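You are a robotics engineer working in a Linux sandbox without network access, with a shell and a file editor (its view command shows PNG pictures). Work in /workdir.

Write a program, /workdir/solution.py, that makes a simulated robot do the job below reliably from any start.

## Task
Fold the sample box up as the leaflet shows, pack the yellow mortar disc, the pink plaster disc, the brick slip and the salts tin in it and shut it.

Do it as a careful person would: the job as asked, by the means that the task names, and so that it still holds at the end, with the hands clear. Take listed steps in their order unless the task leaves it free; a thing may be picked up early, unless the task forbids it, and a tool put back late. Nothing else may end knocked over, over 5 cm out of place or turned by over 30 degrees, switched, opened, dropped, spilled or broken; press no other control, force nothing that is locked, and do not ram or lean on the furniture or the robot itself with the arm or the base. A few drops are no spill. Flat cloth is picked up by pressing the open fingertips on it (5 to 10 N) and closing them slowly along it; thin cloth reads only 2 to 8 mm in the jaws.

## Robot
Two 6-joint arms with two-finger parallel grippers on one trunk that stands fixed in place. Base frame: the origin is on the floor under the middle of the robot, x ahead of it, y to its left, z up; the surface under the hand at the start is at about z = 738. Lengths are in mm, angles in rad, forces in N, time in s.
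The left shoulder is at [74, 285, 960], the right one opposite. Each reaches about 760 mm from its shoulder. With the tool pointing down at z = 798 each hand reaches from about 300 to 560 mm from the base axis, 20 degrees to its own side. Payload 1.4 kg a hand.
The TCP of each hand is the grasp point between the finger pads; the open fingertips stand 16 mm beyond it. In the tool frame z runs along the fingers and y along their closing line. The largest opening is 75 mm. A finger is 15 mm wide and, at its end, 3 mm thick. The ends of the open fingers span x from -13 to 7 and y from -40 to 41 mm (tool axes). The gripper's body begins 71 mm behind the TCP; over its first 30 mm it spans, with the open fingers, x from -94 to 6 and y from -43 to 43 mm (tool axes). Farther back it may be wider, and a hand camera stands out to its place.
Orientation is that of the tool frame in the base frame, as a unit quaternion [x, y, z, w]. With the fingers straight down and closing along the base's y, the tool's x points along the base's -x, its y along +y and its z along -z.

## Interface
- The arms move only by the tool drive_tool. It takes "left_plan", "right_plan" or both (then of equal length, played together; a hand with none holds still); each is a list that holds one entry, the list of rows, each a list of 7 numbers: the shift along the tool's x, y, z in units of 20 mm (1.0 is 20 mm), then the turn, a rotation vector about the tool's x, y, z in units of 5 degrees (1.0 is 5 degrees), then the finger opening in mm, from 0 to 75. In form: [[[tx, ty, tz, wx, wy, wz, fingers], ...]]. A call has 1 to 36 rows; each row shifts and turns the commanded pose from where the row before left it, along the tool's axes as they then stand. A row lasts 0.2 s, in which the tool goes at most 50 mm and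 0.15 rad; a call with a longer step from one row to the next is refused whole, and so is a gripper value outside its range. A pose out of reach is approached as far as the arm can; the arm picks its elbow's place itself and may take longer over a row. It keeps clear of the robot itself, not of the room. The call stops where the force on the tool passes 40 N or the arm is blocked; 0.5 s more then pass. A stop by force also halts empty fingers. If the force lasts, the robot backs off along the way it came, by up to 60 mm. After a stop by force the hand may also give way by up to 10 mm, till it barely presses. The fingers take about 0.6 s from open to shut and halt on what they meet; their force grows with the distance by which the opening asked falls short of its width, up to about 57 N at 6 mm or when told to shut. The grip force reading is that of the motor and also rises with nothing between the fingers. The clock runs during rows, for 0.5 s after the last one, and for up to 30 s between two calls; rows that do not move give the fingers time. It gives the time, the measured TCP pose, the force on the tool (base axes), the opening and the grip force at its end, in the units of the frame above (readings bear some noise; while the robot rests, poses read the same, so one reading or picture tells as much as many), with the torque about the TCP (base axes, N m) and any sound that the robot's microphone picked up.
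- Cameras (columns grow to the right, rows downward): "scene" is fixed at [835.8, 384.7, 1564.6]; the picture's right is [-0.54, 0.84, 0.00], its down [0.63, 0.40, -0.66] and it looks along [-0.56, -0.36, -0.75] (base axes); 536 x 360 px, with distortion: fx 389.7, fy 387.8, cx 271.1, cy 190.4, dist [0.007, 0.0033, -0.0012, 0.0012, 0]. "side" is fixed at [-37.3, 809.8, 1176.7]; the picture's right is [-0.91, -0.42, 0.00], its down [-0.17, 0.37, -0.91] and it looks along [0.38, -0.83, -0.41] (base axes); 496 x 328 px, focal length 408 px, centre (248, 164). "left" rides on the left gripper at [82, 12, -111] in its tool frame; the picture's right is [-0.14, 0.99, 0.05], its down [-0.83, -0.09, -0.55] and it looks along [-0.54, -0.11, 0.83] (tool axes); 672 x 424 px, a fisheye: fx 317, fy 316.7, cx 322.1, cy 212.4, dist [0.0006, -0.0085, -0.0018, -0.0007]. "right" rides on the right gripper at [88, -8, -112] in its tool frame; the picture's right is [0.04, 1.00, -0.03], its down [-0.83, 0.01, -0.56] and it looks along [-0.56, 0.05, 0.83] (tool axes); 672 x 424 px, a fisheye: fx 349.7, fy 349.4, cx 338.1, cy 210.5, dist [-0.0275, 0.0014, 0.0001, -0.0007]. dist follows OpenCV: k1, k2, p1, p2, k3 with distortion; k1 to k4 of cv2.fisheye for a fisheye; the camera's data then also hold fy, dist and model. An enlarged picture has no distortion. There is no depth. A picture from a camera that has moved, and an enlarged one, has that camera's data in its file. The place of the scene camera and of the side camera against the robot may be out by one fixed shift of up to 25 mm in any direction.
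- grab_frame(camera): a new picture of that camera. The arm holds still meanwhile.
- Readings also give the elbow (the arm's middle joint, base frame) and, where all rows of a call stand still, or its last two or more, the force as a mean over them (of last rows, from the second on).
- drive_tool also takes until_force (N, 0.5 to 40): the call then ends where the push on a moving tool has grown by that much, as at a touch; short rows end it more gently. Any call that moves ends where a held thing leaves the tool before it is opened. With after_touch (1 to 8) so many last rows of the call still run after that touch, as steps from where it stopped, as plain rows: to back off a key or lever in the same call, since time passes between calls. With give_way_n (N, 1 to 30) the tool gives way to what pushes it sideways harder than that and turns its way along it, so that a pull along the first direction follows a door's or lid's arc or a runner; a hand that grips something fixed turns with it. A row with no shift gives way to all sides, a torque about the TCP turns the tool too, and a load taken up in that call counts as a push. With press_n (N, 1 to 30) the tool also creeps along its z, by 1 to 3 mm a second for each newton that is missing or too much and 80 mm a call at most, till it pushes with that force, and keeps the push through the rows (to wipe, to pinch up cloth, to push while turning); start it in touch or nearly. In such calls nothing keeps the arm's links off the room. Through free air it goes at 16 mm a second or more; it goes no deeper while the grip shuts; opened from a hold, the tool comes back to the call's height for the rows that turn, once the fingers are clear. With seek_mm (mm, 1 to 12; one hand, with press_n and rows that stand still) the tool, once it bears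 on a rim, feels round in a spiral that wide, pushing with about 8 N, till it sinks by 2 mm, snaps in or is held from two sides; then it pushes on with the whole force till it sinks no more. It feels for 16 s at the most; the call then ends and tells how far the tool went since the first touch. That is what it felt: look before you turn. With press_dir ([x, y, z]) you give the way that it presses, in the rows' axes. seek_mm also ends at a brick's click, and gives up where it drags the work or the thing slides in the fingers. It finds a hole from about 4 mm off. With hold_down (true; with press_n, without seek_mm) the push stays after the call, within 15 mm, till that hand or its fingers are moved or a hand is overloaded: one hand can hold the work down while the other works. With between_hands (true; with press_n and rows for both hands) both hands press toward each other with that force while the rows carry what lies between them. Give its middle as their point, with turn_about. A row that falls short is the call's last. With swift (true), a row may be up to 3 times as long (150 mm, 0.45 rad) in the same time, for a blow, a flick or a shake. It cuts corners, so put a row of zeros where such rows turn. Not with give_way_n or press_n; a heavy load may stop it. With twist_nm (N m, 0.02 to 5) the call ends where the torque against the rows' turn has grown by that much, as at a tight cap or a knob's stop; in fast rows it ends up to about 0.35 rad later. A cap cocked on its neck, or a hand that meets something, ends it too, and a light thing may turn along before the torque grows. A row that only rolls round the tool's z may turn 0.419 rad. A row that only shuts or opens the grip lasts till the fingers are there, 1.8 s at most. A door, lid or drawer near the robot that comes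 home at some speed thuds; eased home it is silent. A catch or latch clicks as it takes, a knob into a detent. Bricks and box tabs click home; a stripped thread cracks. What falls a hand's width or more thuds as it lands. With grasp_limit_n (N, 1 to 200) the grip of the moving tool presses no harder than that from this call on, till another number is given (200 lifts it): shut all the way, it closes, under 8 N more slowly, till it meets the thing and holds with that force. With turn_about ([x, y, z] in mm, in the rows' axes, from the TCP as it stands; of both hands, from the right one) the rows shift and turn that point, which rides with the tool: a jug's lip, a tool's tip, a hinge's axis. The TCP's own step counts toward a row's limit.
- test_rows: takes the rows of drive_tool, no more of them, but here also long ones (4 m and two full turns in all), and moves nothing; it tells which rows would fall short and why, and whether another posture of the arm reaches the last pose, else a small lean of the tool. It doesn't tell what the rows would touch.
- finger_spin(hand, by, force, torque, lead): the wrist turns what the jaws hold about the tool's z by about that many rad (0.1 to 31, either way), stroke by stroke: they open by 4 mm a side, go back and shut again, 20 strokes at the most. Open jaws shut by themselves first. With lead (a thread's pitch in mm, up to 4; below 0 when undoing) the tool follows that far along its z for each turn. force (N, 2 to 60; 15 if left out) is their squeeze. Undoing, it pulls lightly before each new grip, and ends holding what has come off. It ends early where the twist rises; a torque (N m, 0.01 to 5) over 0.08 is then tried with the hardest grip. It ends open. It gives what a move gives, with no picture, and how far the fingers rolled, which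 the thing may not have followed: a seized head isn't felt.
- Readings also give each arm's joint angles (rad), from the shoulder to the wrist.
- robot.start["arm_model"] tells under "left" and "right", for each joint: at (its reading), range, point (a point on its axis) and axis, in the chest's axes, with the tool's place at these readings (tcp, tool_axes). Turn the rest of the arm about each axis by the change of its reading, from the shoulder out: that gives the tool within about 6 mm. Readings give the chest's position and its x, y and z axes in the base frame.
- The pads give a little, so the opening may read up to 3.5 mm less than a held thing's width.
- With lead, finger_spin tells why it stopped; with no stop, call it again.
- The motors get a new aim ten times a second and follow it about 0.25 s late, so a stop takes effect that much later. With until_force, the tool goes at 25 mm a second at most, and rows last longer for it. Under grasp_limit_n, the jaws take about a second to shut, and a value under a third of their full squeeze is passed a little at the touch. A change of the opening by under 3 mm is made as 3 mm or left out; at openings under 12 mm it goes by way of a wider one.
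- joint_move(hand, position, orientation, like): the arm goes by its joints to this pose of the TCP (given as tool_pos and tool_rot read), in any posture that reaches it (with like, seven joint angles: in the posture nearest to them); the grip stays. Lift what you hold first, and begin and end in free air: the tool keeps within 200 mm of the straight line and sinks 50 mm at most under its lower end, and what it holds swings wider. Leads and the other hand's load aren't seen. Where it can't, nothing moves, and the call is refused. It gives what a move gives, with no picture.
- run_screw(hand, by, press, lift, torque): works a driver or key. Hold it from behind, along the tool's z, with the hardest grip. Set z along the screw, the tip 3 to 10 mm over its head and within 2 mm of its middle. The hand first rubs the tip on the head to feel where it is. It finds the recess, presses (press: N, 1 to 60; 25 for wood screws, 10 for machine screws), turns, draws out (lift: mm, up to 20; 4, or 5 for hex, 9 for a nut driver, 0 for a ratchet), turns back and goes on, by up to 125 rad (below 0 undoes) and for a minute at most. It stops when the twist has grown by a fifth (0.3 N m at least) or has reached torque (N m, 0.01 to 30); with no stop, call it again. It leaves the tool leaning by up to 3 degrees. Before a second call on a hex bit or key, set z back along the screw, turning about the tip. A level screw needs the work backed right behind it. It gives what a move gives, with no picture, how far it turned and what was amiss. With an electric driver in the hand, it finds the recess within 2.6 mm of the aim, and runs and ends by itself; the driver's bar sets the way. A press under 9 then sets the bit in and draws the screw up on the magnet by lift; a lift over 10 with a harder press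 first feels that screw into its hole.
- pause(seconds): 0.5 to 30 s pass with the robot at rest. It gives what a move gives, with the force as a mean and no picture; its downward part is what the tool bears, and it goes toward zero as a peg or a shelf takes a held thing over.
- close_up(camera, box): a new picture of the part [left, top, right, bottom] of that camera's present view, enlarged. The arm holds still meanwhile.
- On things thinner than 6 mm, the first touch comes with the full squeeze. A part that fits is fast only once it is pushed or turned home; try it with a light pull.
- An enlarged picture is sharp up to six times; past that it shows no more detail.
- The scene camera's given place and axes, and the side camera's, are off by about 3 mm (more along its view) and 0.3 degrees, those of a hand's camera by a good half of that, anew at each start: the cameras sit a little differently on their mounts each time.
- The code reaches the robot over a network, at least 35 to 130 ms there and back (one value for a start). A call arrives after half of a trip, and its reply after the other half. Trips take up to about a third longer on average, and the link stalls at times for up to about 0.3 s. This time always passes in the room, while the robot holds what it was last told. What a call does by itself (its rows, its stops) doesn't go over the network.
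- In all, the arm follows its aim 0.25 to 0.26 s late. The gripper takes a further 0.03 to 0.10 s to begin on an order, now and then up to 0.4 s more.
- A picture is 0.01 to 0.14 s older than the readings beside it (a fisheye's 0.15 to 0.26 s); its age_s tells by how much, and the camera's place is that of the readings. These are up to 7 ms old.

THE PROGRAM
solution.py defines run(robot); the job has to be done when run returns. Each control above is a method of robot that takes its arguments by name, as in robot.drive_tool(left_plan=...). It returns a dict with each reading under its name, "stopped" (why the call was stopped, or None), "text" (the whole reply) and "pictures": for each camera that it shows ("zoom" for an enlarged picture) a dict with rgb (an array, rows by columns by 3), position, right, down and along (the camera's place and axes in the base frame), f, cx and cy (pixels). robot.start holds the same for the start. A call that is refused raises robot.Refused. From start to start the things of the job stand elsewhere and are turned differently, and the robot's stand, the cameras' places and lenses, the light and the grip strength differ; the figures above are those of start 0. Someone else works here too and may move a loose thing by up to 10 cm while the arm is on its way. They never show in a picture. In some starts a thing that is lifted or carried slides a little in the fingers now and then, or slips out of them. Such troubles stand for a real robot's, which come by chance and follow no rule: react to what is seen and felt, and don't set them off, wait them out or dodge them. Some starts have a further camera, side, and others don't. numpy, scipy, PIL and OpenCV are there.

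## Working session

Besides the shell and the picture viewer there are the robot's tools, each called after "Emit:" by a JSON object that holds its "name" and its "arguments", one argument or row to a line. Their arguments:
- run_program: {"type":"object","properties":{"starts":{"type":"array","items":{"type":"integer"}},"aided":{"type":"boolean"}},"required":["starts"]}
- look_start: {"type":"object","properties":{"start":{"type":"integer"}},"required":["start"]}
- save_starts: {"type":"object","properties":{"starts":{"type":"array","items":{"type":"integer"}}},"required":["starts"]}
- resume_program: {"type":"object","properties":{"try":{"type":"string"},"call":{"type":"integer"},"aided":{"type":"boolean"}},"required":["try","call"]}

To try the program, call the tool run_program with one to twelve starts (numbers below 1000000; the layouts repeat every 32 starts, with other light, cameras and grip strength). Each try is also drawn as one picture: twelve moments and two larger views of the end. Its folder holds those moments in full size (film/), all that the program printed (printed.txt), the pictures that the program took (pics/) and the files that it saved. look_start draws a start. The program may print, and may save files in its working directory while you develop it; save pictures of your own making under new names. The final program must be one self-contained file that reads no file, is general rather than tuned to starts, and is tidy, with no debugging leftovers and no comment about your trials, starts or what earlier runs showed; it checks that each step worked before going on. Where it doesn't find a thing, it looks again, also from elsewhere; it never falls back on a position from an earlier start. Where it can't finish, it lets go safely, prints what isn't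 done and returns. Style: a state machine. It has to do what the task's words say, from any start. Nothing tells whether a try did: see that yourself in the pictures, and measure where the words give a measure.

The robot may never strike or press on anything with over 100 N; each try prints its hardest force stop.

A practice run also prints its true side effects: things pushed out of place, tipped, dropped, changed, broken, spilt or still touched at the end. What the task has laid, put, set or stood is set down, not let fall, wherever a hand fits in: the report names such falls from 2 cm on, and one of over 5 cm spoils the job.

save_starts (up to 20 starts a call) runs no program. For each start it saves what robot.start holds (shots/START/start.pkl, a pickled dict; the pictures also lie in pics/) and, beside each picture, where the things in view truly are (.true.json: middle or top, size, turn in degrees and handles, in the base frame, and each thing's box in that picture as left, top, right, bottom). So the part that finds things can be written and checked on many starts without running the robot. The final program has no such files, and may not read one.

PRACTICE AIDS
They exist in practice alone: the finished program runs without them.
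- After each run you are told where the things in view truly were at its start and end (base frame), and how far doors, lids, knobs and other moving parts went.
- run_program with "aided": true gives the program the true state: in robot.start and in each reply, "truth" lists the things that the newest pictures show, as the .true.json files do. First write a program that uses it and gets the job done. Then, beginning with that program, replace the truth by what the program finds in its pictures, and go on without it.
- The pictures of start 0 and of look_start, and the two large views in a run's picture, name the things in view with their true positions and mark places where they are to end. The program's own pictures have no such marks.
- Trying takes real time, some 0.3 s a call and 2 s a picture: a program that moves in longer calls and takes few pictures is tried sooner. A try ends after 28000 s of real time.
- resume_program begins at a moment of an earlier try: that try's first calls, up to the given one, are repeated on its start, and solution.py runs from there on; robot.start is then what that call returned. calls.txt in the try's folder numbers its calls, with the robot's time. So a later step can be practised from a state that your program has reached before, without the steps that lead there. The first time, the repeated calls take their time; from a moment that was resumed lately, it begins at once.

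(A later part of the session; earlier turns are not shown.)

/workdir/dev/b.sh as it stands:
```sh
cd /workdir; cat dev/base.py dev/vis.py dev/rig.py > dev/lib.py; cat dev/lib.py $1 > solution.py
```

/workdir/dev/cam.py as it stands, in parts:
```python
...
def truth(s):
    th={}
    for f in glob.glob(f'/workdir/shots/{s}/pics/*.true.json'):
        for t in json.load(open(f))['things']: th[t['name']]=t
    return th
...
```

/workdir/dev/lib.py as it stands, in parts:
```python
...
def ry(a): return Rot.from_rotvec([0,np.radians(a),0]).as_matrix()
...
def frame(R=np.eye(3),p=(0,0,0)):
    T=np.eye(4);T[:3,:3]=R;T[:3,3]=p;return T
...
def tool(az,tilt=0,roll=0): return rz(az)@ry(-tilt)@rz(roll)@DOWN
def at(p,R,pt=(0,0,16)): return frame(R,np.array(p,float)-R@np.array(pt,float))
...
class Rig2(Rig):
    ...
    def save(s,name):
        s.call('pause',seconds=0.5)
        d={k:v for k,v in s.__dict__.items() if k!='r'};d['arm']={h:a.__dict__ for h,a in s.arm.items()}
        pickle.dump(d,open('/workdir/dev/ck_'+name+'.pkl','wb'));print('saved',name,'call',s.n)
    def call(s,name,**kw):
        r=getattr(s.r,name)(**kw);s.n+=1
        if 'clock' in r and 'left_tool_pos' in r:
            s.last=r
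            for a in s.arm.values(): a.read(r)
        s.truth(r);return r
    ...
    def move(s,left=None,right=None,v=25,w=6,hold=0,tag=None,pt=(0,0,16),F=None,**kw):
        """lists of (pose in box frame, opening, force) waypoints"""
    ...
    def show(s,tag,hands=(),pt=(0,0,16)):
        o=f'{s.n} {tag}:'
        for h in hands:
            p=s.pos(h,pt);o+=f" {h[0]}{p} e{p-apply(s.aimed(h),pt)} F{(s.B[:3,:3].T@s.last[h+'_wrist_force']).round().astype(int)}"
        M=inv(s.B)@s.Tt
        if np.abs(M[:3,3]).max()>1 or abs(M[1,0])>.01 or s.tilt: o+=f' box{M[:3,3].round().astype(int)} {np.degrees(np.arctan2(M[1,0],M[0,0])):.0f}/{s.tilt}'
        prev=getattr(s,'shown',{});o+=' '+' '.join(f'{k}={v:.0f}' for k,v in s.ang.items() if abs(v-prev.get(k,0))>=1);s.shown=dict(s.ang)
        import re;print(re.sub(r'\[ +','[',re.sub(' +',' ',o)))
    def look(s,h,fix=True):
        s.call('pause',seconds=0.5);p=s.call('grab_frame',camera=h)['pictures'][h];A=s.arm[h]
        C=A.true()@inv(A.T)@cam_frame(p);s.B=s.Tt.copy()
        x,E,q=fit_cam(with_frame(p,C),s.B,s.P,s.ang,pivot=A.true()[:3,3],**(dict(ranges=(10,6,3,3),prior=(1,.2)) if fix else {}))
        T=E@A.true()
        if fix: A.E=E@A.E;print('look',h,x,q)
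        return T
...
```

View /workdir/start0/pics/000_scene.png

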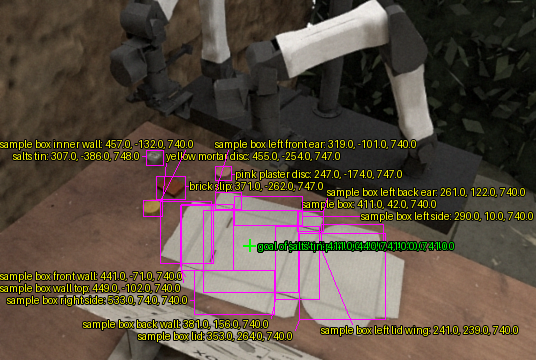

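```bash
cd /workdir; python3 -c "
import sys;sys.path.insert(0,'dev')
from cam import *
t=truth(0)
for k,v in t.items(): print({a:b for a,b in v.items() if a!='box'})
"; cat dev/summ.py; python3 dev/summ.py | cut -c1-220
```

```text
{'name': 'sample box', 'centre': [411.0, 42.0, 740.0], 'size': [194.0, 178.0, 3.0], 'yaw': 15.0, 'tilt': 0, 'foot_top_z': [738.0, 741.0]}
{'name': 'yellow mortar disc', 'centre': [455.0, -254.0, 747.0], 'size': [46.0, 46.0, 17.0], 'yaw': 60.0, 'tilt': 0, 'foot_top_z': [738.0, 755.0]}
{'name': 'sample box inside', 'top': [411.0, 44.0, 741.0], 'size': [168.0, 141.0], 'yaw': 15.0}
{'name': 'pink plaster disc', 'centre': [247.0, -174.0, 747.0], 'size': [46.0, 46.0, 17.0], 'yaw': -177.0, 'tilt': 0, 'foot_top_z': [738.0, 755.0]}
{'name': 'brick slip', 'centre': [371.0, -262.0, 747.0], 'size': [67.0, 46.0, 18.0], 'yaw': 89.0, 'tilt': 0, 'foot_top_z': [738.0, 756.0]}
{'name': 'salts tin', 'centre': [307.0, -386.0, 748.0], 'size': [48.0, 48.0, 19.0], 'yaw': 97.0, 'tilt': 0, 'foot_top_z': [738.0, 757.0]}
{'name': 'sample box left side', 'centre': [290.0, 10.0, 740.0], 'moves': 'turns', 'axis': [-0.25, 0.97, 0.0], 'pivot': [317.0, 17.0, 740.0], 'now': 0.0, 'shut_open': [90.0, 0.0]}
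{'name': 'sample box left back ear', 'centre': [261.0, 122.0, 740.0], 'handles': [[266.0, 147.0, 740.0]], 'moves': 'turns', 'axis': [0.97, 0.25, 0.0], 'pivot': [267.0, 93.0, 740.0], 'now': 0.0, 'shut_open': [90.0, 0.0]}
{'name': 'sample box left front ear', 'centre': [319.0, -101.0, 740.0], 'handles': [[336.0, -120.0, 740.0]], 'moves': 'turns', 'axis': [-0.97, -0.25, 0.0], 'pivot': [311.0, -73.0, 740.0], 'now': -0.0, 'shut_open': [90.0, 0.0]}
{'name': 'sample box back wall', 'centre': [381.0, 156.0, 740.0], 'moves': 'turns', 'axis': [0.97, 0.25, 0.0], 'pivot': [388.0, 129.0, 740.0], 'now': -0.0, 'shut_open': [90.0, 0.0]}
{'name': 'sample box front wall', 'centre': [441.0, -71.0, 740.0], 'moves': 'turns', 'axis': [-0.97, -0.25, 0.0], 'pivot': [434.0, -44.0, 740.0], 'now': -0.0, 'shut_open': [90.0, 0.0]}
{'name': 'sample box left lid wing', 'centre': [241.0, 239.0, 740.0], 'handles': [[221.0, 246.0, 740.0]], 'moves': 'turns', 'axis': [-0.25, 0.97, 0.0], 'pivot': [263.0, 241.0, 740.0], 'now': 0.0, 'shut_open': [90.0, 0.0]}
{'name': 'sample box wall top', 'centre': [449.0, -102.0, 740.0], 'moves': 'turns', 'axis': [-0.97, -0.25, 0.0], 'pivot': [448.0, -98.0, 740.0], 'now': -0.0, 'shut_open': [90.0, 0.0]}
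{'name': 'sample box inner wall', 'centre': [457.0, -132.0, 740.0], 'handles': [[462.0, -151.0, 740.0]], 'moves': 'turns', 'axis': [-0.97, -0.25, 0.0], 'pivot': [450.0, -105.0, 740.0], 'now': -0.0, 'shut_open': [90.0, 0.0]}
{'name': 'sample box lid', 'centre': [353.0, 264.0, 740.0], 'moves': 'turns', 'axis': [0.97, 0.25, 0.0], 'pivot': [374.0, 183.0, 740.0], 'now': 0.0, 'shut_open': [90.0, 0.0]}
{'name': 'sample box right side', 'centre': [533.0, 74.0, 740.0], 'moves': 'turns', 'axis': [0.25, -0.97, 0.0], 'pivot': [505.0, 67.0, 740.0], 'now': 0.0, 'shut_open': [90.0, 0.0]}
import json,glob,pickle,numpy as np
for s in range(32):
    th={}
    for f in glob.glob(f'shots/{s}/pics/*.true.json'):
        for t in json.load(open(f))['things']: th[t['name']]=t
    d=pickle.load(open(f'shots/{s}/start.pkl','rb'))
    b=th['sample box']
    print(s,list(d['pictures']),b['centre'],b['size'],b['yaw'],th['sample box inside']['size'], d['left_tool_pos'],d['right_tool_pos'],d['chest position'])
    print('    ',[(n.split()[0],th[n]['centre'],th[n]['size'],th[n]['yaw'],th[n]['tilt']) for n in th if not n.startswith('sample')])
    if s==0:
        for n in th: print(th[n])
0 ['scene', 'right', 'left', 'side'] [411.0, 42.0, 740.0] [194.0, 178.0, 3.0] 15.0 [168.0, 141.0] [274.1, 25.5, 951.1] [275.6, -282.1, 949.0] [0.1, -0.1, 960.2]
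     [('yellow', [455.0, -254.0, 747.0], [46.0, 46.0, 17.0], 60.0, 0), ('pink', [247.0, -174.0, 747.0], [46.0, 46.0, 17.0], -177.0, 0), ('brick', [371.0, -262.0, 747.0], [67.0, 46.0, 18.0], 89.0, 0), ('salts', [307.0, -3
{'name': 'sample box', 'centre': [411.0, 42.0, 740.0], 'size': [194.0, 178.0, 3.0], 'yaw': 15.0, 'tilt': 0, 'foot_top_z': [738.0, 741.0], 'box': [251, 110, 432, 281]}
{'name': 'yellow mortar disc', 'centre': [455.0, -254.0, 747.0], 'size': [46.0, 46.0, 17.0], 'yaw': 60.0, 'tilt': 0, 'foot_top_z': [738.0, 755.0], 'box': [145, 249, 177, 278]}
{'name': 'sample box inside', 'top': [411.0, 44.0, 741.0], 'size': [168.0, 141.0], 'yaw': 15.0}
{'name': 'pink plaster disc', 'centre': [247.0, -174.0, 747.0], 'size': [46.0, 46.0, 17.0], 'yaw': -177.0, 'tilt': 0, 'foot_top_z': [738.0, 755.0], 'box': [122, 98, 167, 145]}
{'name': 'brick slip', 'centre': [371.0, -262.0, 747.0], 'size': [67.0, 46.0, 18.0], 'yaw': 89.0, 'tilt': 0, 'foot_top_z': [738.0, 756.0], 'box': [106, 201, 158, 239]}
{'name': 'salts tin', 'centre': [307.0, -386.0, 748.0], 'size': [48.0, 48.0, 19.0], 'yaw': 97.0, 'tilt': 0, 'foot_top_z': [738.0, 757.0], 'box': [46, 180, 73, 212]}
{'name': 'sample box left side', 'centre': [290.0, 10.0, 740.0], 'moves': 'turns', 'axis': [-0.25, 0.97, 0.0], 'pivot': [317.0, 17.0, 740.0], 'now': 0.0, 'shut_open': [90.0, 0.0], 'box': [225, 64, 399, 173]}
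{'name': 'sample box left back ear', 'centre': [261.0, 122.0, 740.0], 'handles': [[266.0, 147.0, 740.0]], 'moves': 'turns', 'axis': [0.97, 0.25, 0.0], 'pivot': [267.0, 93.0, 740.0], 'now': 0.0, 'shut_open': [90.0, 0.0], 
{'name': 'sample box left front ear', 'centre': [319.0, -101.0, 740.0], 'handles': [[336.0, -120.0, 740.0]], 'moves': 'turns', 'axis': [-0.97, -0.25, 0.0], 'pivot': [311.0, -73.0, 740.0], 'now': -0.0, 'shut_open': [90.0,
{'name': 'sample box back wall', 'centre': [381.0, 156.0, 740.0], 'moves': 'turns', 'axis': [0.97, 0.25, 0.0], 'pivot': [388.0, 129.0, 740.0], 'now': -0.0, 'shut_open': [90.0, 0.0], 'box': [398, 89, 478, 239]}
{'name': 'sample box front wall', 'centre': [441.0, -71.0, 740.0], 'moves': 'turns', 'axis': [-0.97, -0.25, 0.0], 'pivot': [434.0, -44.0, 740.0], 'now': -0.0, 'shut_open': [90.0, 0.0], 'box': [211, 172, 321, 293]}
{'name': 'sample box left lid wing', 'centre': [241.0, 239.0, 740.0], 'handles': [[221.0, 246.0, 740.0]], 'moves': 'turns', 'axis': [-0.25, 0.97, 0.0], 'pivot': [263.0, 241.0, 740.0], 'now': 0.0, 'shut_open': [90.0, 0.0]
{'name': 'sample box wall top', 'centre': [449.0, -102.0, 740.0], 'moves': 'turns', 'axis': [-0.97, -0.25, 0.0], 'pivot': [448.0, -98.0, 740.0], 'now': -0.0, 'shut_open': [90.0, 0.0], 'box': [210, 193, 286, 291]}
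{'name': 'sample box inner wall', 'centre': [457.0, -132.0, 740.0], 'handles': [[462.0, -151.0, 740.0]], 'moves': 'turns', 'axis': [-0.97, -0.25, 0.0], 'pivot': [450.0, -105.0, 740.0], 'now': -0.0, 'shut_open': [90.0, 0.
{'name': 'sample box lid', 'centre': [353.0, 264.0, 740.0], 'moves': 'turns', 'axis': [0.97, 0.25, 0.0], 'pivot': [374.0, 183.0, 740.0], 'now': 0.0, 'shut_open': [90.0, 0.0], 'box': [441, 30, 585, 226]}
{'name': 'sample box right side', 'centre': [533.0, 74.0, 740.0], 'moves': 'turns', 'axis': [0.25, -0.97, 0.0], 'pivot': [505.0, 67.0, 740.0], 'now': 0.0, 'shut_open': [90.0, 0.0], 'box': [323, 252, 420, 303]}
1 ['scene', 'right', 'left', 'side'] [336.0, 193.0, 741.0] [177.0, 188.0, 3.0] 17.0 [150.0, 151.0] [320.9, 94.7, 952.3] [314.6, -109.7, 979.2] [0.0, -0.0, 960.1]
     [('yellow', [358.0, -335.0, 749.0], [53.0, 53.0, 17.0], 167.0, 0), ('pink', [448.0, -155.0, 749.0], [53.0, 53.0, 17.0], -20.0, 0), ('brick', [455.0, 5.0, 752.0], [70.0, 49.0, 18.0], 9.0, 5), ('salts', [271.0, -141.0
2 ['scene', 'right', 'left', 'side'] [398.0, 148.0, 740.0] [185.0, 190.0, 3.0] -1.0 [158.0, 154.0] [320.2, 99.5, 951.7] [308.4, -128.5, 978.9] [0.0, -0.2, 959.9]
     [('yellow', [419.0, -169.0, 747.0], [53.0, 53.0, 18.0], 104.0, 0), ('pink', [603.0, -43.0, 747.0], [53.0, 53.0, 18.0], 130.0, 0), ('brick', [482.0, -92.0, 747.0], [61.0, 42.0, 18.0], -38.0, 0), ('salts', [546.0, -13
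3 ['scene', 'right', 'left', 'side'] [276.0, 236.0, 734.0] [200.0, 193.0, 3.0] 19.0 [173.0, 156.0] [294.8, 156.0, 988.0] [322.8, -81.6, 946.3] [-0.0, -0.1, 959.9]
     [('yellow', [409.0, -129.0, 742.0], [51.0, 51.0, 18.0], 162.0, 0), ('pink', [309.0, -147.0, 742.0], [51.0, 51.0, 18.0], -144.0, 0), ('brick', [426.0, 38.0, 743.0], [64.0, 44.0, 19.0], -173.0, 0), ('salts', [481.0, -
4 ['scene', 'right', 'left', 'side'] [361.0, 325.0, 744.0] [180.0, 182.0, 3.0] 9.0 [153.0, 145.0] [281.4, 279.0, 1000.8] [273.2, 2.7, 955.1] [-0.1, 0.0, 960.0]
     [('yellow', [339.0, -103.0, 751.0], [49.0, 49.0, 17.0], -129.0, 0), ('pink', [291.0, 6.0, 751.0], [49.0, 49.0, 17.0], -63.0, 0), ('brick', [424.0, 38.0, 752.0], [62.0, 43.0, 19.0], 138.0, 0), ('salts', [431.0, -80.0
5 ['scene', 'right', 'left', 'side'] [354.0, 36.0, 734.0] [195.0, 198.0, 3.0] 17.0 [169.0, 161.0] [275.0, 6.7, 945.1] [273.3, -283.8, 991.0] [0.0, -0.2, 959.7]
     [('yellow', [345.0, -464.0, 742.0], [53.0, 53.0, 19.0], -93.0, 0), ('pink', [269.0, -212.0, 742.0], [53.0, 53.0, 19.0], 38.0, 0), ('brick', [338.0, -301.0, 741.0], [66.0, 46.0, 18.0], -80.0, 0), ('salts', [379.0, -2
6 ['scene', 'right', 'left', 'side'] [354.0, 275.0, 750.0] [193.0, 202.0, 3.0] 24.0 [166.0, 165.0] [293.9, 265.4, 960.7] [269.1, -39.8, 962.6] [-0.1, -0.2, 959.9]
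     [('yellow', [336.0, -40.0, 758.0], [51.0, 51.0, 19.0], -167.0, 0), ('pink', [414.0, -32.0, 758.0], [51.0, 51.0, 19.0], 123.0, 0), ('brick', [274.0, 8.0, 757.0], [63.0, 44.0, 17.0], 118.0, 0), ('salts', [500.0, -100.
7 ['scene', 'right', 'left', 'side'] [293.0, 232.0, 750.0] [175.0, 191.0, 3.0] -2.0 [149.0, 154.0] [367.1, 203.1, 960.9] [318.7, -98.4, 961.9] [-0.1, -0.1, 960.0]
     [('yellow', [326.0, -119.0, 758.0], [48.0, 48.0, 18.0], -100.0, 0), ('pink', [389.0, -104.0, 758.0], [48.0, 48.0, 18.0], -73.0, 0), ('brick', [466.0, 31.0, 758.0], [67.0, 47.0, 18.0], -6.0, 0), ('salts', [545.0, 118
8 ['scene', 'right', 'left', 'side'] [429.0, 143.0, 747.0] [177.0, 202.0, 3.0] 26.0 [150.0, 165.0] [308.0, 128.0, 986.0] [353.3, -175.6, 957.0] [-0.1, 0.0, 960.0]
     [('yellow', [635.0, -102.0, 755.0], [50.0, 50.0, 19.0], -23.0, 0), ('pink', [487.0, -252.0, 755.0], [50.0, 50.0, 19.0], -43.0, 0), ('brick', [387.0, -112.0, 755.0], [61.0, 42.0, 19.0], -109.0, 0), ('salts', [292.0, 
9 ['scene', 'right', 'left', 'side'] [485.0, -46.0, 750.0] [189.0, 173.0, 3.0] 9.0 [162.0, 136.0] [275.3, -5.7, 962.9] [274.6, -283.7, 1002.0] [-0.1, 0.1, 959.9]
     [('yellow', [432.0, -298.0, 758.0], [53.0, 53.0, 17.0], -17.0, 0), ('pink', [287.0, -111.0, 758.0], [53.0, 53.0, 17.0], 149.0, 0), ('brick', [341.0, -335.0, 759.0], [61.0, 42.0, 19.0], 45.0, 0), ('salts', [347.0, -2
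10 ['scene', 'right', 'left', 'side'] [485.0, 269.0, 747.0] [185.0, 184.0, 3.0] 14.0 [158.0, 147.0] [283.3, 177.7, 1017.4] [263.7, -70.4, 985.6] [0.0, 0.0, 960.1]
     [('yellow', [704.0, 51.0, 754.0], [52.0, 52.0, 18.0], -86.0, 0), ('pink', [478.0, -128.0, 754.0], [52.0, 52.0, 18.0], 21.0, 0), ('brick', [542.0, 0.0, 755.0], [67.0, 46.0, 19.0], 13.0, 0), ('salts', [417.0, 14.0, 75
11 ['scene', 'right', 'left', 'side'] [520.0, 164.0, 751.0] [205.0, 171.0, 3.0] 16.0 [179.0, 134.0] [258.4, 85.7, 1012.2] [245.5, -483.3, 988.2] [0.0, 0.0, 960.0]
     [('yellow', [580.0, -93.0, 759.0], [49.0, 49.0, 18.0], 99.0, 0), ('pink', [405.0, -289.0, 759.0], [49.0, 49.0, 18.0], 76.0, 0), ('brick', [503.0, -286.0, 759.0], [67.0, 47.0, 18.0], -109.0, 0), ('salts', [678.0, -23
12 ['scene', 'right', 'left', 'side'] [509.0, 125.0, 744.0] [213.0, 173.0, 3.0] 11.0 [186.0, 136.0] [268.8, 42.4, 956.7] [318.7, -233.5, 955.0] [0.1, 0.0, 960.0]
     [('yellow', [351.0, -354.0, 752.0], [49.0, 49.0, 18.0], 176.0, 0), ('pink', [645.0, -230.0, 752.0], [49.0, 49.0, 18.0], -19.0, 0), ('brick', [445.0, -130.0, 751.0], [61.0, 42.0, 17.0], -62.0, 0), ('salts', [559.0, -
13 ['scene', 'right', 'left', 'side'] [388.0, 280.0, 731.0] [192.0, 175.0, 3.0] -10.0 [166.0, 138.0] [320.6, 224.2, 973.5] [295.0, -410.3, 939.7] [-0.1, 0.1, 960.1]
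     [('yellow', [323.0, 11.0, 738.0], [51.0, 51.0, 17.0], -59.0, 0), ('pink', [340.0, -96.0, 738.0], [51.0, 51.0, 17.0], 103.0, 0), ('brick', [441.0, -4.0, 740.0], [69.0, 47.0, 19.0], 42.0, 0), ('salts', [544.0, -35.0, 
14 ['scene', 'right', 'left', 'side'] [530.0, 278.0, 739.0] [175.0, 198.0, 3.0] 51.0 [148.0, 161.0] [352.1, 183.5, 950.5] [272.3, -451.2, 1002.4] [0.1, -0.1, 960.1]
     [('yellow', [547.0, -6.0, 747.0], [50.0, 50.0, 19.0], -93.0, 0), ('pink', [451.0, -127.0, 747.0], [50.0, 50.0, 19.0], -64.0, 0), ('brick', [642.0, -121.0, 747.0], [65.0, 45.0, 19.0], -8.0, 0), ('salts', [555.0, -326
15 ['scene', 'right', 'left', 'side'] [444.0, 236.0, 744.0] [183.0, 198.0, 3.0] 7.0 [156.0, 161.0] [348.2, 186.8, 954.6] [326.8, -76.6, 955.3] [-0.1, -0.0, 960.1]
     [('yellow', [481.0, -39.0, 752.0], [47.0, 47.0, 19.0], -170.0, 0), ('pink', [340.0, -127.0, 752.0], [47.0, 47.0, 19.0], -56.0, 0), ('brick', [403.0, -27.0, 751.0], [62.0, 43.0, 18.0], 17.0, 0), ('salts', [240.0, -91
16 ['scene', 'right', 'left', 'side'] [496.0, 179.0, 741.0] [203.0, 167.0, 3.0] -37.0 [177.0, 130.0] [318.2, 104.8, 955.2] [289.0, -165.6, 1012.9] [0.0, -0.0, 959.9]
     [('yellow', [283.0, -67.0, 749.0], [47.0, 47.0, 19.0], -42.0, 0), ('pink', [307.0, -210.0, 749.0], [47.0, 47.0, 19.0], -146.0, 0), ('brick', [384.0, -84.0, 748.0], [68.0, 47.0, 18.0], -78.0, 0), ('salts', [483.0, -3
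17 ['scene', 'right', 'left', 'side'] [538.0, -62.0, 746.0] [195.0, 167.0, 3.0] 33.0 [168.0, 130.0] [273.1, -14.3, 959.8] [268.4, -318.2, 977.9] [0.0, 0.1, 960.0]
     [('yellow', [669.0, -314.0, 753.0], [50.0, 50.0, 18.0], 82.0, 0), ('pink', [286.0, -341.0, 753.0], [50.0, 50.0, 18.0], -72.0, 0), ('brick', [437.0, -295.0, 753.0], [65.0, 45.0, 18.0], 19.0, 0), ('salts', [344.0, -26
18 ['scene', 'right', 'left', 'side'] [452.0, 278.0, 745.0] [193.0, 182.0, 3.0] -6.0 [166.0, 145.0] [305.1, 136.7, 957.0] [275.9, -443.4, 954.4] [0.0, 0.1, 959.9]
     [('yellow', [485.0, -147.0, 752.0], [52.0, 52.0, 17.0], 129.0, 0), ('pink', [345.0, -106.0, 752.0], [52.0, 52.0, 17.0], -54.0, 0), ('brick', [607.0, -194.0, 753.0], [64.0, 44.0, 19.0], -6.0, 0), ('salts', [565.0, -5
19 ['scene', 'right', 'left', 'side'] [511.0, 37.0, 738.0] [182.0, 197.0, 3.0] 5.0 [155.0, 160.0] [272.8, 37.4, 949.1] [208.7, -517.4, 947.5] [-0.1, -0.1, 960.0]
     [('yellow', [547.0, -335.0, 746.0], [48.0, 48.0, 18.0], -20.0, 0), ('pink', [570.0, -441.0, 746.0], [48.0, 48.0, 18.0], 148.0, 0), ('brick', [598.0, -256.0, 745.0], [64.0, 45.0, 17.0], -129.0, 0), ('salts', [447.0, 
20 ['scene', 'right', 'left', 'side'] [443.0, 61.0, 740.0] [208.0, 181.0, 3.0] 7.0 [181.0, 144.0] [269.8, 37.6, 951.5] [353.5, -300.9, 949.7] [-0.0, 0.2, 960.0]
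     [('yellow', [240.0, -47.0, 747.0], [50.0, 50.0, 18.0], 73.0, 0), ('pink', [504.0, -267.0, 747.0], [50.0, 50.0, 18.0], 70.0, 0), ('brick', [308.0, -179.0, 747.0], [70.0, 49.0, 17.0], 107.0, 0), ('salts', [200.0, -149
21 ['scene', 'right', 'left', 'side'] [321.0, 172.0, 744.0] [207.0, 192.0, 3.0] -5.0 [181.0, 155.0] [260.4, 78.8, 982.6] [330.3, -217.2, 981.2] [-0.0, -0.0, 959.9]
     [('yellow', [405.0, -360.0, 751.0], [53.0, 53.0, 18.0], -170.0, 0), ('pink', [311.0, -288.0, 751.0], [53.0, 53.0, 18.0], 43.0, 0), ('brick', [488.0, -207.0, 751.0], [64.0, 44.0, 17.0], -13.0, 0), ('salts', [345.0, -
22 ['scene', 'right', 'left', 'side'] [453.0, 199.0, 748.0] [179.0, 196.0, 3.0] 39.0 [152.0, 159.0] [252.7, 100.3, 1021.5] [305.1, -136.9, 959.4] [-0.1, 0.1, 960.1]
     [('yellow', [317.0, -234.0, 756.0], [50.0, 50.0, 19.0], -121.0, 0), ('pink', [582.0, -28.0, 756.0], [50.0, 50.0, 19.0], -10.0, 0), ('brick', [539.0, -201.0, 756.0], [63.0, 44.0, 19.0], -62.0, 0), ('salts', [479.0, -
23 ['scene', 'right', 'left', 'side'] [440.0, 117.0, 735.0] [206.0, 192.0, 3.0] -4.0 [179.0, 155.0] [266.8, 69.2, 1008.5] [283.6, -176.3, 1011.3] [0.0, 0.1, 959.9]
     [('yellow', [220.0, -47.0, 744.0], [47.0, 47.0, 19.0], 143.0, 0), ('pink', [289.0, -146.0, 744.0], [47.0, 47.0, 19.0], -151.0, 0), ('brick', [524.0, -166.0, 743.0], [64.0, 44.0, 18.0], 23.0, 0), ('salts', [414.0, -2
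24 ['scene', 'right', 'left', 'side'] [441.0, 174.0, 735.0] [210.0, 171.0, 3.0] 51.0 [183.0, 134.0] [322.9, 80.5, 947.2] [344.0, -192.5, 945.9] [-0.0, -0.0, 959.9]
     [('yellow', [383.0, -129.0, 742.0], [49.0, 49.0, 18.0], -89.0, 0), ('pink', [375.0, -281.0, 742.0], [49.0, 49.0, 18.0], 10.0, 0), ('brick', [511.0, -193.0, 742.0], [67.0, 46.0, 17.0], -169.0, 0), ('salts', [624.0, -
25 ['scene', 'right', 'left', 'side'] [493.0, 114.0, 745.0] [174.0, 180.0, 3.0] -33.0 [148.0, 143.0] [264.1, 77.5, 998.3] [330.5, -215.8, 956.4] [0.1, -0.1, 959.8]
     [('yellow', [385.0, -244.0, 752.0], [52.0, 52.0, 17.0], 76.0, 0), ('pink', [290.0, -237.0, 752.0], [52.0, 52.0, 17.0], 74.0, 0), ('brick', [324.0, -145.0, 752.0], [65.0, 45.0, 18.0], -55.0, 0), ('salts', [400.0, -13
26 ['scene', 'right', 'left', 'side'] [384.0, 194.0, 735.0] [212.0, 184.0, 3.0] -16.0 [186.0, 147.0] [367.2, 151.8, 945.5] [312.0, -113.8, 985.0] [0.2, -0.1, 959.9]
     [('yellow', [267.0, -134.0, 742.0], [53.0, 53.0, 17.0], -85.0, 0), ('pink', [577.0, -52.0, 742.0], [53.0, 53.0, 17.0], 141.0, 0), ('brick', [385.0, -254.0, 742.0], [68.0, 47.0, 17.0], -28.0, 0), ('salts', [446.0, -1
27 ['scene', 'right', 'left', 'side'] [351.0, 211.0, 737.0] [201.0, 201.0, 3.0] 67.0 [175.0, 164.0] [322.9, 95.3, 948.9] [358.0, -164.9, 948.7] [-0.1, -0.2, 959.9]
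     [('yellow', [323.0, -97.0, 745.0], [51.0, 51.0, 19.0], -78.0, 0), ('pink', [342.0, -268.0, 745.0], [51.0, 51.0, 19.0], -152.0, 0), ('brick', [503.0, -98.0, 744.0], [69.0, 48.0, 17.0], -25.0, 0), ('salts', [432.0, -2
28 ['scene', 'right', 'left', 'side'] [427.0, 260.0, 748.0] [175.0, 181.0, 3.0] 33.0 [149.0, 144.0] [348.1, 270.8, 958.6] [321.3, -98.8, 958.5] [-0.1, 0.2, 959.8]
     [('yellow', [389.0, -39.0, 756.0], [50.0, 50.0, 18.0], 70.0, 0), ('pink', [522.0, -31.0, 756.0], [50.0, 50.0, 18.0], 54.0, 0), ('brick', [563.0, -130.0, 757.0], [69.0, 48.0, 19.0], 18.0, 0), ('salts', [640.0, 63.0, 
29 ['scene', 'right', 'left', 'side'] [419.0, 216.0, 740.0] [212.0, 177.0, 3.0] -15.0 [186.0, 140.0] [363.7, 158.0, 951.8] [325.6, -76.6, 951.2] [0.2, -0.0, 959.9]
     [('yellow', [539.0, -47.0, 748.0], [51.0, 51.0, 18.0], -170.0, 0), ('pink', [609.0, 36.0, 748.0], [51.0, 51.0, 18.0], 161.0, 0), ('brick', [379.0, -100.0, 747.0], [69.0, 48.0, 17.0], 4.0, 0), ('salts', [577.0, -208.
30 ['scene', 'right', 'left', 'side'] [502.0, -62.0, 735.0] [180.0, 172.0, 3.0] -20.0 [153.0, 135.0] [274.9, -16.5, 946.9] [287.9, -270.5, 972.8] [0.0, 0.0, 960.1]
     [('yellow', [421.0, -287.0, 743.0], [50.0, 50.0, 19.0], -167.0, 0), ('pink', [296.0, -291.0, 743.0], [50.0, 50.0, 19.0], -121.0, 0), ('brick', [347.0, -354.0, 742.0], [69.0, 48.0, 18.0], -32.0, 0), ('salts', [521.0,
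31 ['scene', 'right', 'left', 'side'] [398.0, 126.0, 736.0] [186.0, 178.0, 3.0] -14.0 [159.0, 141.0] [322.1, 93.1, 948.0] [319.8, -231.2, 1021.0] [0.1, -0.2, 960.0]
     [('yellow', [308.0, -139.0, 744.0], [54.0, 54.0, 17.0], -177.0, 0), ('pink', [381.0, -132.0, 744.0], [54.0, 54.0, 17.0], -171.0, 0), ('brick', [340.0, -250.0, 744.0], [64.0, 44.0, 18.0], 146.0, 0), ('salts', [525.0,
```

```bash
cd /workdir; ls runs; ls runs/012_start0; cat runs/012_start0/printed.txt; cat runs/011_start0/printed.txt;  cat runs/010_start0/printed.txt; cat dev/e3.py; ls pics | head
```

```text
003_start2
004_start2
005_start20
005_start28
006_start19
006_start9
007_start0
008_start0
009_start0
010_start0
011_start0
012_start0
013_start0
calls.txt
film
film.png
log.pkl
pics
printed.txt
solution.py
29 press: l[-1.1 63.1 -0. ] e[-1.1 3.1 -1. ] F[0 0 7] 
30 drag: l[-1.5 62. -0.7] e[-11.5 12. -1.7] F[-5 6 11] 
31 drag: l[2.7 57.4 -0.9] e[-17.3 17.4 -1.9] F[-6 6 13] box[4 -3 0] 0/0 
32 drag: l[11.5 48. -0.7] e[-18.5 18. -1.7] F[-5 5 11] box[11 -11 0] 0/0 
33 up: l[29.2 32. 60.1] e[-0.8 2. 0.1] F[0 0 -4] box[12 -12 0] 0/0 
look left [ 1.   2.1 -0.1  0.1  0.1  0.1] (172, 172, 0.21)
37 press: l[-0.5 41.7 -1.2] e[-0.5 1.7 -2.2] F[-2 0 10] 
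look right [ 1.5 -0.   1.3 -0.5 -0.  -0.3] (106, 112, 0.13)
saved s1 call 42
43 edge: r[-162.7 -32. 1.2] e[-6.9 -2. 4.2] F[-5 -2 7] 
44 push: r[-111.4 -16.1 16.2] e[44.4 13.9 18.2] F[-2 -1 -1] box[4 1 0] 1/0 
45 0: r[-110.5 -14.5 22.4] e[45.2 15.5 22.4] F[1 1 -4] box[4 1 0] 1/0 
46 5: r[-110. -13.9 24.8] e[45.6 16.1 20. ] F[0 0 -4] box[4 1 0] 1/0 
47 10: r[-110. -14. 28.4] e[44.9 16. 18.7] F[0 -1 -2] box[4 1 0] 1/0 
48 15: r[-108.7 -13.9 34.2] e[45.1 16.1 19.8] F[1 0 -3] box[4 1 0] 1/0 
49 20: r[-109. -14.7 36. ] e[43.4 15.3 16.9] F[0 1 -3] box[4 1 0] 1/0 
50 30: r[-105.7 -16. 43.8] e[42.6 14. 15.9] F[-1 0 -3] box[4 1 0] 1/0 
51 40: r[-102.5 -17.8 48.7] e[40.2 12.2 12.8] F[-1 1 -2] box[4 1 0] 1/0 
52 50: r[-99.9 -19.8 53. ] e[35.9 10.2 10.3] F[0 0 -2] box[4 1 0] 1/0 
53 60: r[-96.2 -21.5 55.4] e[31.7 8.5 7.1] F[-4 -3 0] box[4 1 0] 1/0 
54 off: r[-176.7 -30.1 57.6] e[6.1 -0.1 1.9] F[5 5 -3] box[4 1 0] 1/0 
55 wait: box[4 1 0] 1/0 
56 wait: box[4 1 0] 1/0 
57 wait: box[4 1 0] 1/0 
29 press: l[-2.8 61.8 -1.9] e[-2.8 1.8 -2.9] F[2 -1 10] 
30 turn: l[-17.5 74. 1.1] e[2.5 22. 0.1] F[3 3 11] 
31 up: l[-18.2 55.4 57.4] e[1.8 3.4 -2.6] F[1 1 -3] 
look left [ 1.6  1.7 -0.2  0.1  0.   0.3] (174, 178, 0.27)
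35 press: l[-1.6 42.2 -1.1] e[-1.6 2.2 -2.1] F[1 -2 9] 
{'right hand out of reach, approached as far as the arm can': "row 14 (row 14: the arm would meet the robot's body; short by 3.0 mm and 0.017 rad)"}
ERR reach
29 press: l[-2.3 61.5 -1.1] e[-2.3 1.5 -2.1] F[0 1 5] 
30 turn: l[-20. 63.1 1. ] e[0. 11.2 0. ] F[4 -2 3] box[-2 -7 0] 0/0 
31 up: l[-17.6 53.5 58.9] e[2.4 1.6 -1.1] F[3 -2 -3] box[-2 -7 0] 0/0 
look left [ 2.   2.3 -0.2  0.1  0.   0.1] (169, 176, 0.25)
35 press: l[-1.1 42.5 -1. ] e[-1.1 2.5 -2. ] F[1 -2 9] 
{'right hand out of reach, approached as far as the arm can': "row 14 (row 14: the arm would meet the robot's body; short by 3.0 mm and 0.017 rad)"}
ERR reach
def run(robot):
    g=Rig(robot);rng=np.random.default_rng(0);L=[]
    import io,contextlib
    for h,c in (('left',[400,250,900]),('right',[380,-250,900])):
        a0=ik(h,np.array(c),ry(-25)@DOWN)[0];a=a0.copy();prev=ik(h,*g.cmd[h])[0]
        for i in range(60):
            if i%6==0: a=a0+rng.uniform(-1,1,6)*[.3,.12,.12,.3,.4,.6]
            else: a=a+np.radians(rng.uniform(-1,1,6))*(3 if i%6<3 else .8)
            with contextlib.redirect_stdout(io.StringIO()): g.go(h,*fk(h,a),v=20,hold=1)
            L.append((h,prev.copy(),a.copy(),ik(h,*g.pose(h))[0],canon(h,g.last[h+'_joint angles']),g.last[h+'_wrist_force'],g.last[h+'_torque']));prev=a.copy()
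    pickle.dump(L,open('out.pkl','wb'))
```

```bash
cd /workdir; sed -n '/^def main/,$p' runs/009_start0/solution.py; cat runs/009_start0/printed.txt; tail -5 runs/009_start0/calls.txt | cut -c1-200; sed -n '/^def main/,$p' runs/012_start0/solution.py
```

```text
def main(robot):
    g=Rig2(robot,'cal0')
    a=g.W/2;b=g.D/2;H=g.H;e=b+2*H+4.6
    RL=tool(-60,30);f=(0,-39,16)
    g.move((at([30,60,30],RL),0),at([-a-H-20,-60,30],tool(0,15,90)))
    g.move(at([30,60,1],RL),v=8)
    g.move(at([30,60,1],RL),tag='press',F=(0,0,-8),hold=1)
    RR=tool(0,15,90);f=(0,0,16)
    g.move(right=[(at([-a-H-10,-30,20],RR,f),0),at([-a-H-8,-30,5],RR,f)])
    g.move(right=[at([-a-H-6,-30,-3],RR,f),at([-a-H-3,-30,-3],RR,f)],v=3,tag='edge')
    g.move(right=at([-a-H-3,-30,-2],RR,f),F=(8,0,0),tag='push')
    for th in (0,5,10,15,20,30,40,50,60):
        c,s=np.cos(np.radians(th)),np.sin(np.radians(th))
        g.move(right=at([-a-H*c-3,-30,H*s],RR,f),F=(6*c+3*s,0,-6*s+3*c),tag=f'{th}',v=3)
    g.move(right=at([-a-H-30,-30,H],RR,f),tag='off')
    for t in (1,5,20):
        g.call('pause',seconds=t);g.show('wait')
{'right hand out of reach, approached as far as the arm can': "row 14 (row 14: the arm would meet the robot's body; short by 7.0 mm and 0.052 rad)"}
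29 press: l[28.8 63.1 -1. ] e[-1.2 3.1 -2. ] F[1 1 11] 
31 edge: r[-153.3 -36.9 2.5] e[2.5 -6.9 5.5] F[-7 -3 4] 
32 push: r[-102.3 -19.4 22.9] e[53.5 10.6 24.9] F[2 3 -2] 
33 0: r[-102.9 -20. 28. ] e[52.9 10. 28. ] F[1 1 -3] 
34 5: r[-103.6 -21. 30.7] e[52. 9. 25.8] F[0 0 -3] 
35 10: r[-103.5 -21.8 34.9] e[51.4 8.2 25.2] F[3 5 -3] 
36 15: r[-102.3 -22.3 39.1] e[51.6 7.7 24.7] F[0 0 -2] 
37 20: r[-102. -22.8 43. ] e[50.4 7.2 24. ] F[0 1 -3] 
38 30: r[-100.4 -24.6 48.8] e[47.9 5.4 21. ] F[0 0 -3] 
39 40: r[-97.9 -26.6 53.4] e[44.8 3.4 17.5] F[-1 -1 -3] 
40 50: r[-95. -28. 57.3] e[40.9 2. 14.6] F[-3 -1 -2] 
41 60: r[-90.7 -28.4 61.4] e[37.2 1.6 13.1] F[-3 -3 0] 
42 off: r[-170.9 -34.5 61.1] e[11.9 -4.5 5.3] F[3 3 -2] 
43 wait: 
44 wait: 
45 wait: 
41 55.3 s drive_tool
42 56.8 s drive_tool
43 58.4 s pause
44 64.0 s pause
45 84.6 s pause
def main(robot):
    g=Rig2(robot,'cal0')
    a=g.W/2;b=g.D/2;H=g.H;e=b+2*H+4.6
    RL=tool(-60,30)
    g.move((at([0,60,30],RL),0))
    g.move(at([0,60,1],RL),v=8)
    g.move(at([0,60,1],RL),tag='press',F=(0,0,-4),hold=1)
    for k in (1,2,3): g.move(at([10*k,60-10*k,1],RL),tag='drag',F=(0,0,-4),v=5)
    g.move(at([30,30,60],RL),tag='up')
    g.look('left')
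    RL=tool(-90,30)
    g.move([(at([0,40,30],RL),0),at([0,40,8],RL),at([0,40,1],RL)])
    g.move(at([0,40,1],RL),tag='press',F=(0,0,-8),hold=1)
    RR=tool(0,12,90);f=(0,0,16)
    g.move(right=[(at([-a-H-10,-30,60],RR,f),0)])
    g.look('right')
    g.move(right=[at([-a-H-8,-30,5],RR,f)])
    g.save('s1')
    g.move(right=[at([-a-H-6,-30,-3],RR,f),at([-a-H-3,-30,-3],RR,f)],v=3,tag='edge',F=(0,0,-2))
    g.move(right=at([-a-H-3,-30,-2],RR,f),F=(8,0,-1),tag='push')
    for th in (0,5,10,15,20,30,40,50,60):
        c,s=np.cos(np.radians(th)),np.sin(np.radians(th))
        g.move(right=at([-a-H*c-3,-30,H*s],RR,f),F=(6*c+3*s,0,-6*s+3*c),tag=f'{th}',v=3)
    g.move(right=at([-a-H-30,-30,H],RR,f),tag='off')
    for t in (1,5,20):
        g.call('pause',seconds=t);g.show('wait')
```

View /workdir/runs/009_start0/film.png

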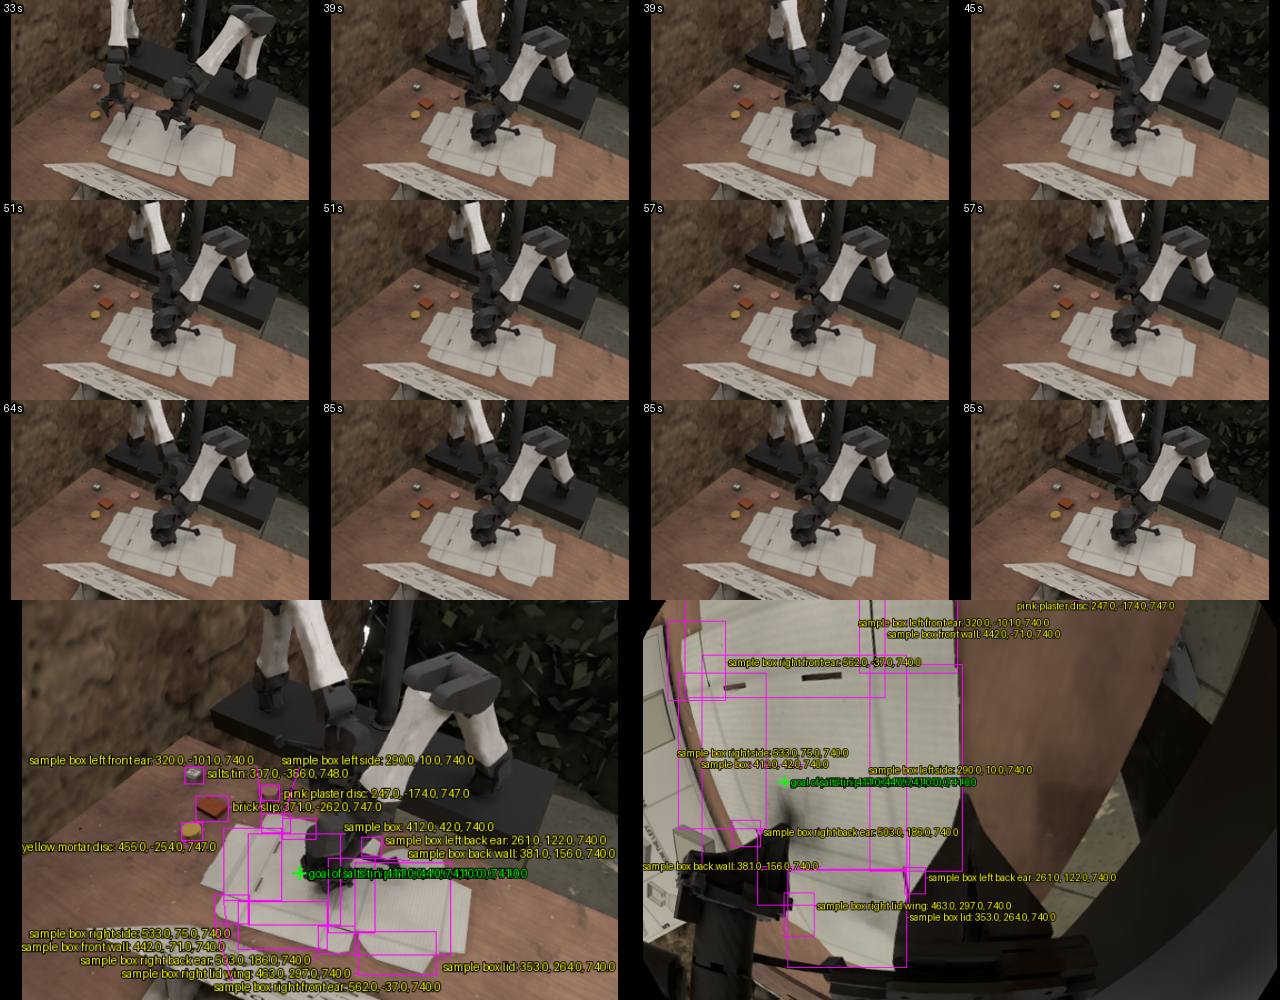

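```bash
cd /workdir; for r in 007 008; do sed -n '/^def main/,$p' runs/${r}_start0/solution.py; cat runs/${r}_start0/printed.txt; done; nproc; free -g | head -2; python3 -c "import numba" ; which gcc g++ cc
```

```text
left [-0.3  0.5 -0.6  1.8  1.8  1.1  3.  -0.1  0.7  3.7 -5.7 -1.3] [0.2 0.8 0.1 0.3 0.2 0.4]
right [ 0.7 -0.5  0.3 -0.4 -2.1 -2.4  1.3 -1.4 -0.5 -0.6  1.7 -1.3] [0.8 0.9 0.6 0.5 0.6 0.6]
saved cal0 call 26
27 above: l[-34.8 21.2 29.2] e[0.3 1.4 -0.8] F[-5 5 0] r[0.2 -226.1 32.7] e[0.2 -0.9 2.7] F[-10 6 2] 
28 press: l[-0.6 40.8 3.2] e[-0.6 0.8 -1.8] F[-1 1 3] 
29 press: l[-0.8 41.2 0.6] e[-0.8 1.2 0.6] F[-3 2 4] 
30 press: l[-0.4 40.5 0.2] e[-0.4 0.5 5.2] F[-1 3 7] 
31 press: l[1.4 39.7 -0.5] e[1.4 -0.3 9.5] F[-6 5 14] box[2 -1 0] 0/0 
32 press: l[5.1 35.4 -0.9] e[5.1 -4.6 19.1] F[-5 5 18] box[6 -6 0] 0/0 
33 down: r[0.2 -217.7 6. ] e[0.2 -0.6 1. ] F[-4 0 3] box[6 -6 0] 0/0 
34 down: r[-1. -217.3 -0.2] e[-1. -0.1 -0.2] F[-4 1 2] box[6 -6 0] 0/0 
35 down: r[-1.9 -217.3 -1.9] e[-1.9 -0.1 1.1] F[-3 1 4] box[6 -6 0] 0/0 
36 down: r[-1.4 -217.3 -2.2] e[-1.4 -0.1 3.8] F[-4 0 3] box[6 -6 0] 0/0 
37 in: r[-0.2 -214.7 -1.7] e[-0.2 -5.5 4.3] F[5 -6 1] box[5 -7 0] 0/0 
40 in: r[3.7 -213.6 -1.5] e[3.7 -12.4 4.5] F[6 -7 1] box[5 -7 0] 0/0 
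43 in: r[8.7 -213.1 -1.1] e[8.7 -19.9 4.9] F[6 -9 1] box[6 -7 0] 0/0 
46 in: r[10.9 -212.1 -1.8] e[10.9 -27. 4.2] F[-4 -6 4] box[6 -7 0] 0/0 
49 in: r[15.8 -211.8 -1.4] e[15.8 -34.7 4.6] F[4 -13 3] box[7 -6 0] 0/0 
52 up: r[10.9 -211.6 -0.7] e[10.9 -34.4 -4.7] F[3 -10 -1] box[7 -6 0] 0/0 
55 up: r[7.6 -204.2 5.2] e[7.6 -27. -8.8] F[8 -5 -3] box[7 -6 0] 0/0 
58 up: r[-1.5 -176.1 20.9] e[-1.5 1.1 -3.1] F[3 -1 -2] box[7 -6 0] 0/0 
60 end: l[5.6 34.7 -0.8] e[5.6 -5.3 19.2] F[-5 6 17] r[0.7 -152.6 53.9] e[-1.4 1.4 -3.3] F[3 -1 -2] box[6 -7 0] 0/0 
def main(robot):
    g=Rig2(robot,'cal0')
    b=g.D/2;H=g.H;e=b+2*H+4.6
    RL=tool(-60,30);f=(0,-39,16)
    g.move((at([0,40,30],RL),0),at([0,-e-20,30],tool(90,20,-90),f))
    g.move(at([0,40,1],RL),v=8)
    for F in (2,4,6): g.move(at([0,40,1],RL),tag='press',F=(0,0,-F),hold=1)
    for tilt in (20,5,35,70):
        RR=tool(90,tilt,-90);g.B0=g.B;g.B=g.Tt.copy()
        g.move(right=[at([0,-e-10,20],RR,f),at([0,-e-8,5],RR,f)])
        g.move(right=[at([0,-e-6,-3],RR,f),at([0,-e,-3],RR,f)],v=3)
        for F in ((0,4,0),(0,8,0),(0,8,2),(0,8,4)):
            g.move(right=at([0,-e,-2],RR,f),tag=f'{tilt} {F}',pt=f,F=F)
        for z in (4,14,):
            g.move(right=at([0,-e+2,z],RR,f),tag='up',pt=f,v=3,F=(0,8,3))
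        g.move(right=at([0,-e-20,20],RR,f),tag='off',pt=f)
29 press: l[-0.7 41. 0.5] e[-0.7 1. -0.5] F[2 0 6] 
30 press: l[-0.9 41.2 0.1] e[-0.9 1.2 -0.9] F[1 1 8] 
31 press: l[-0.9 41.6 -0.6] e[-0.9 1.6 -1.6] F[1 1 11] 
34 20 (0, 4, 0): r[-1.3 -205.6 0.1] e[-1.3 -0.5 2.1] F[1 -5 1] 
35 20 (0, 8, 0): r[-1.9 -204. -0.4] e[-1.9 1.2 1.6] F[-1 -9 2] 
36 20 (0, 8, 2): r[-1.8 -203.8 0. ] e[-1.8 1.4 2. ] F[-1 -8 -1] 
37 20 (0, 8, 4): r[-1.5 -203.8 1.7] e[-1.5 1.4 3.7] F[10 -9 -3] 
38 up: r[-1.4 -203.3 9.3] e[-1.4 -0.2 5.3] F[1 -9 -2] front=3 top=2 inner=2
39 up: r[-1.5 -201.7 20.5] e[-1.5 1.4 6.5] F[0 -9 -2] front=5 top=5 inner=5
Traceback (most recent call last):
  File "solution.py", line 302, in run
    try: main(robot)
         ~~~~^^^^^^^
  File "solution.py", line 320, in main
    g.move(right=at([0,-e-20,20],RR,f),tag='off',pt=f)
    ~~~~~~^^^^^^^^^^^^^^^^^^^^^^^^^^^^^^^^^^^^^^^^^^^^
  File "solution.py", line 260, in move
    r=s.call('drive_tool',**{h+'_plan':[rows[h][i:i+36]] for h in W},**kw)
  File "solution.py", line 217, in call
    r=getattr(s.r,name)(**kw);s.n+=1
Refused: row 1 steps farther than a row can; nothing moved
2
               total        used        free      shared  buff/cache   available
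Mem:               3           0           3           0           0           3Traceback (most recent call last):
  File "<string>", line 1, in <module>
    import numba
ModuleNotFoundError: No module named 'numba'
which: no gcc in (/usr/local/sbin:/usr/local/bin:/usr/sbin:/usr/bin:/sbin:/bin)
which: no g++ in (/usr/local/sbin:/usr/local/bin:/usr/sbin:/usr/bin:/sbin:/bin)
which: no cc in (/usr/local/sbin:/usr/local/bin:/usr/sbin:/usr/bin:/sbin:/bin)
```

```bash
cd /workdir; cat > dev/e.py <<'E'
def main(robot):
    g=Rig2(robot,'cal0')
    a=g.W/2;b=g.D/2;H=g.H
    R=tool(-90,0);y=20
    def T(o,lift):
        xa=-a+12
        t=np.degrees(np.arcsin((lift-3)/max(o,30)))
        S=ry(t)@R
        return at(np.array([xa,y,1.5])+ry(t)@[-o/2,0,0],S)
    g.move((frame(p=(0,0,40))@T(75,0),75),at([-60,-220,60],tool(110,50)))
    g.look('left')
    g.move(frame(p=(0,0,8))@T(75,0))
    g.move(T(75,0),v=4)
    g.move(T(75,0),F=(0,0,-8),tag='press',hold=1)
    g.save('p1')
    for o,l in ((70,0),(66,0),(63,1),(60,5),(57,10),(54,14),(50,14),(45,12),(40,10),(30,8),(20,5),(3,3)):
        g.move((T(o,l),o),F=(0,0,-8))
        g.call('grab_frame',camera='right');g.show(f'{o} {l} o={g.last["left_opening"]} gf={g.last["left_grip_force"]}',['left'])
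E
sh dev/b.sh dev/e.py
```

```text
(no output)
```

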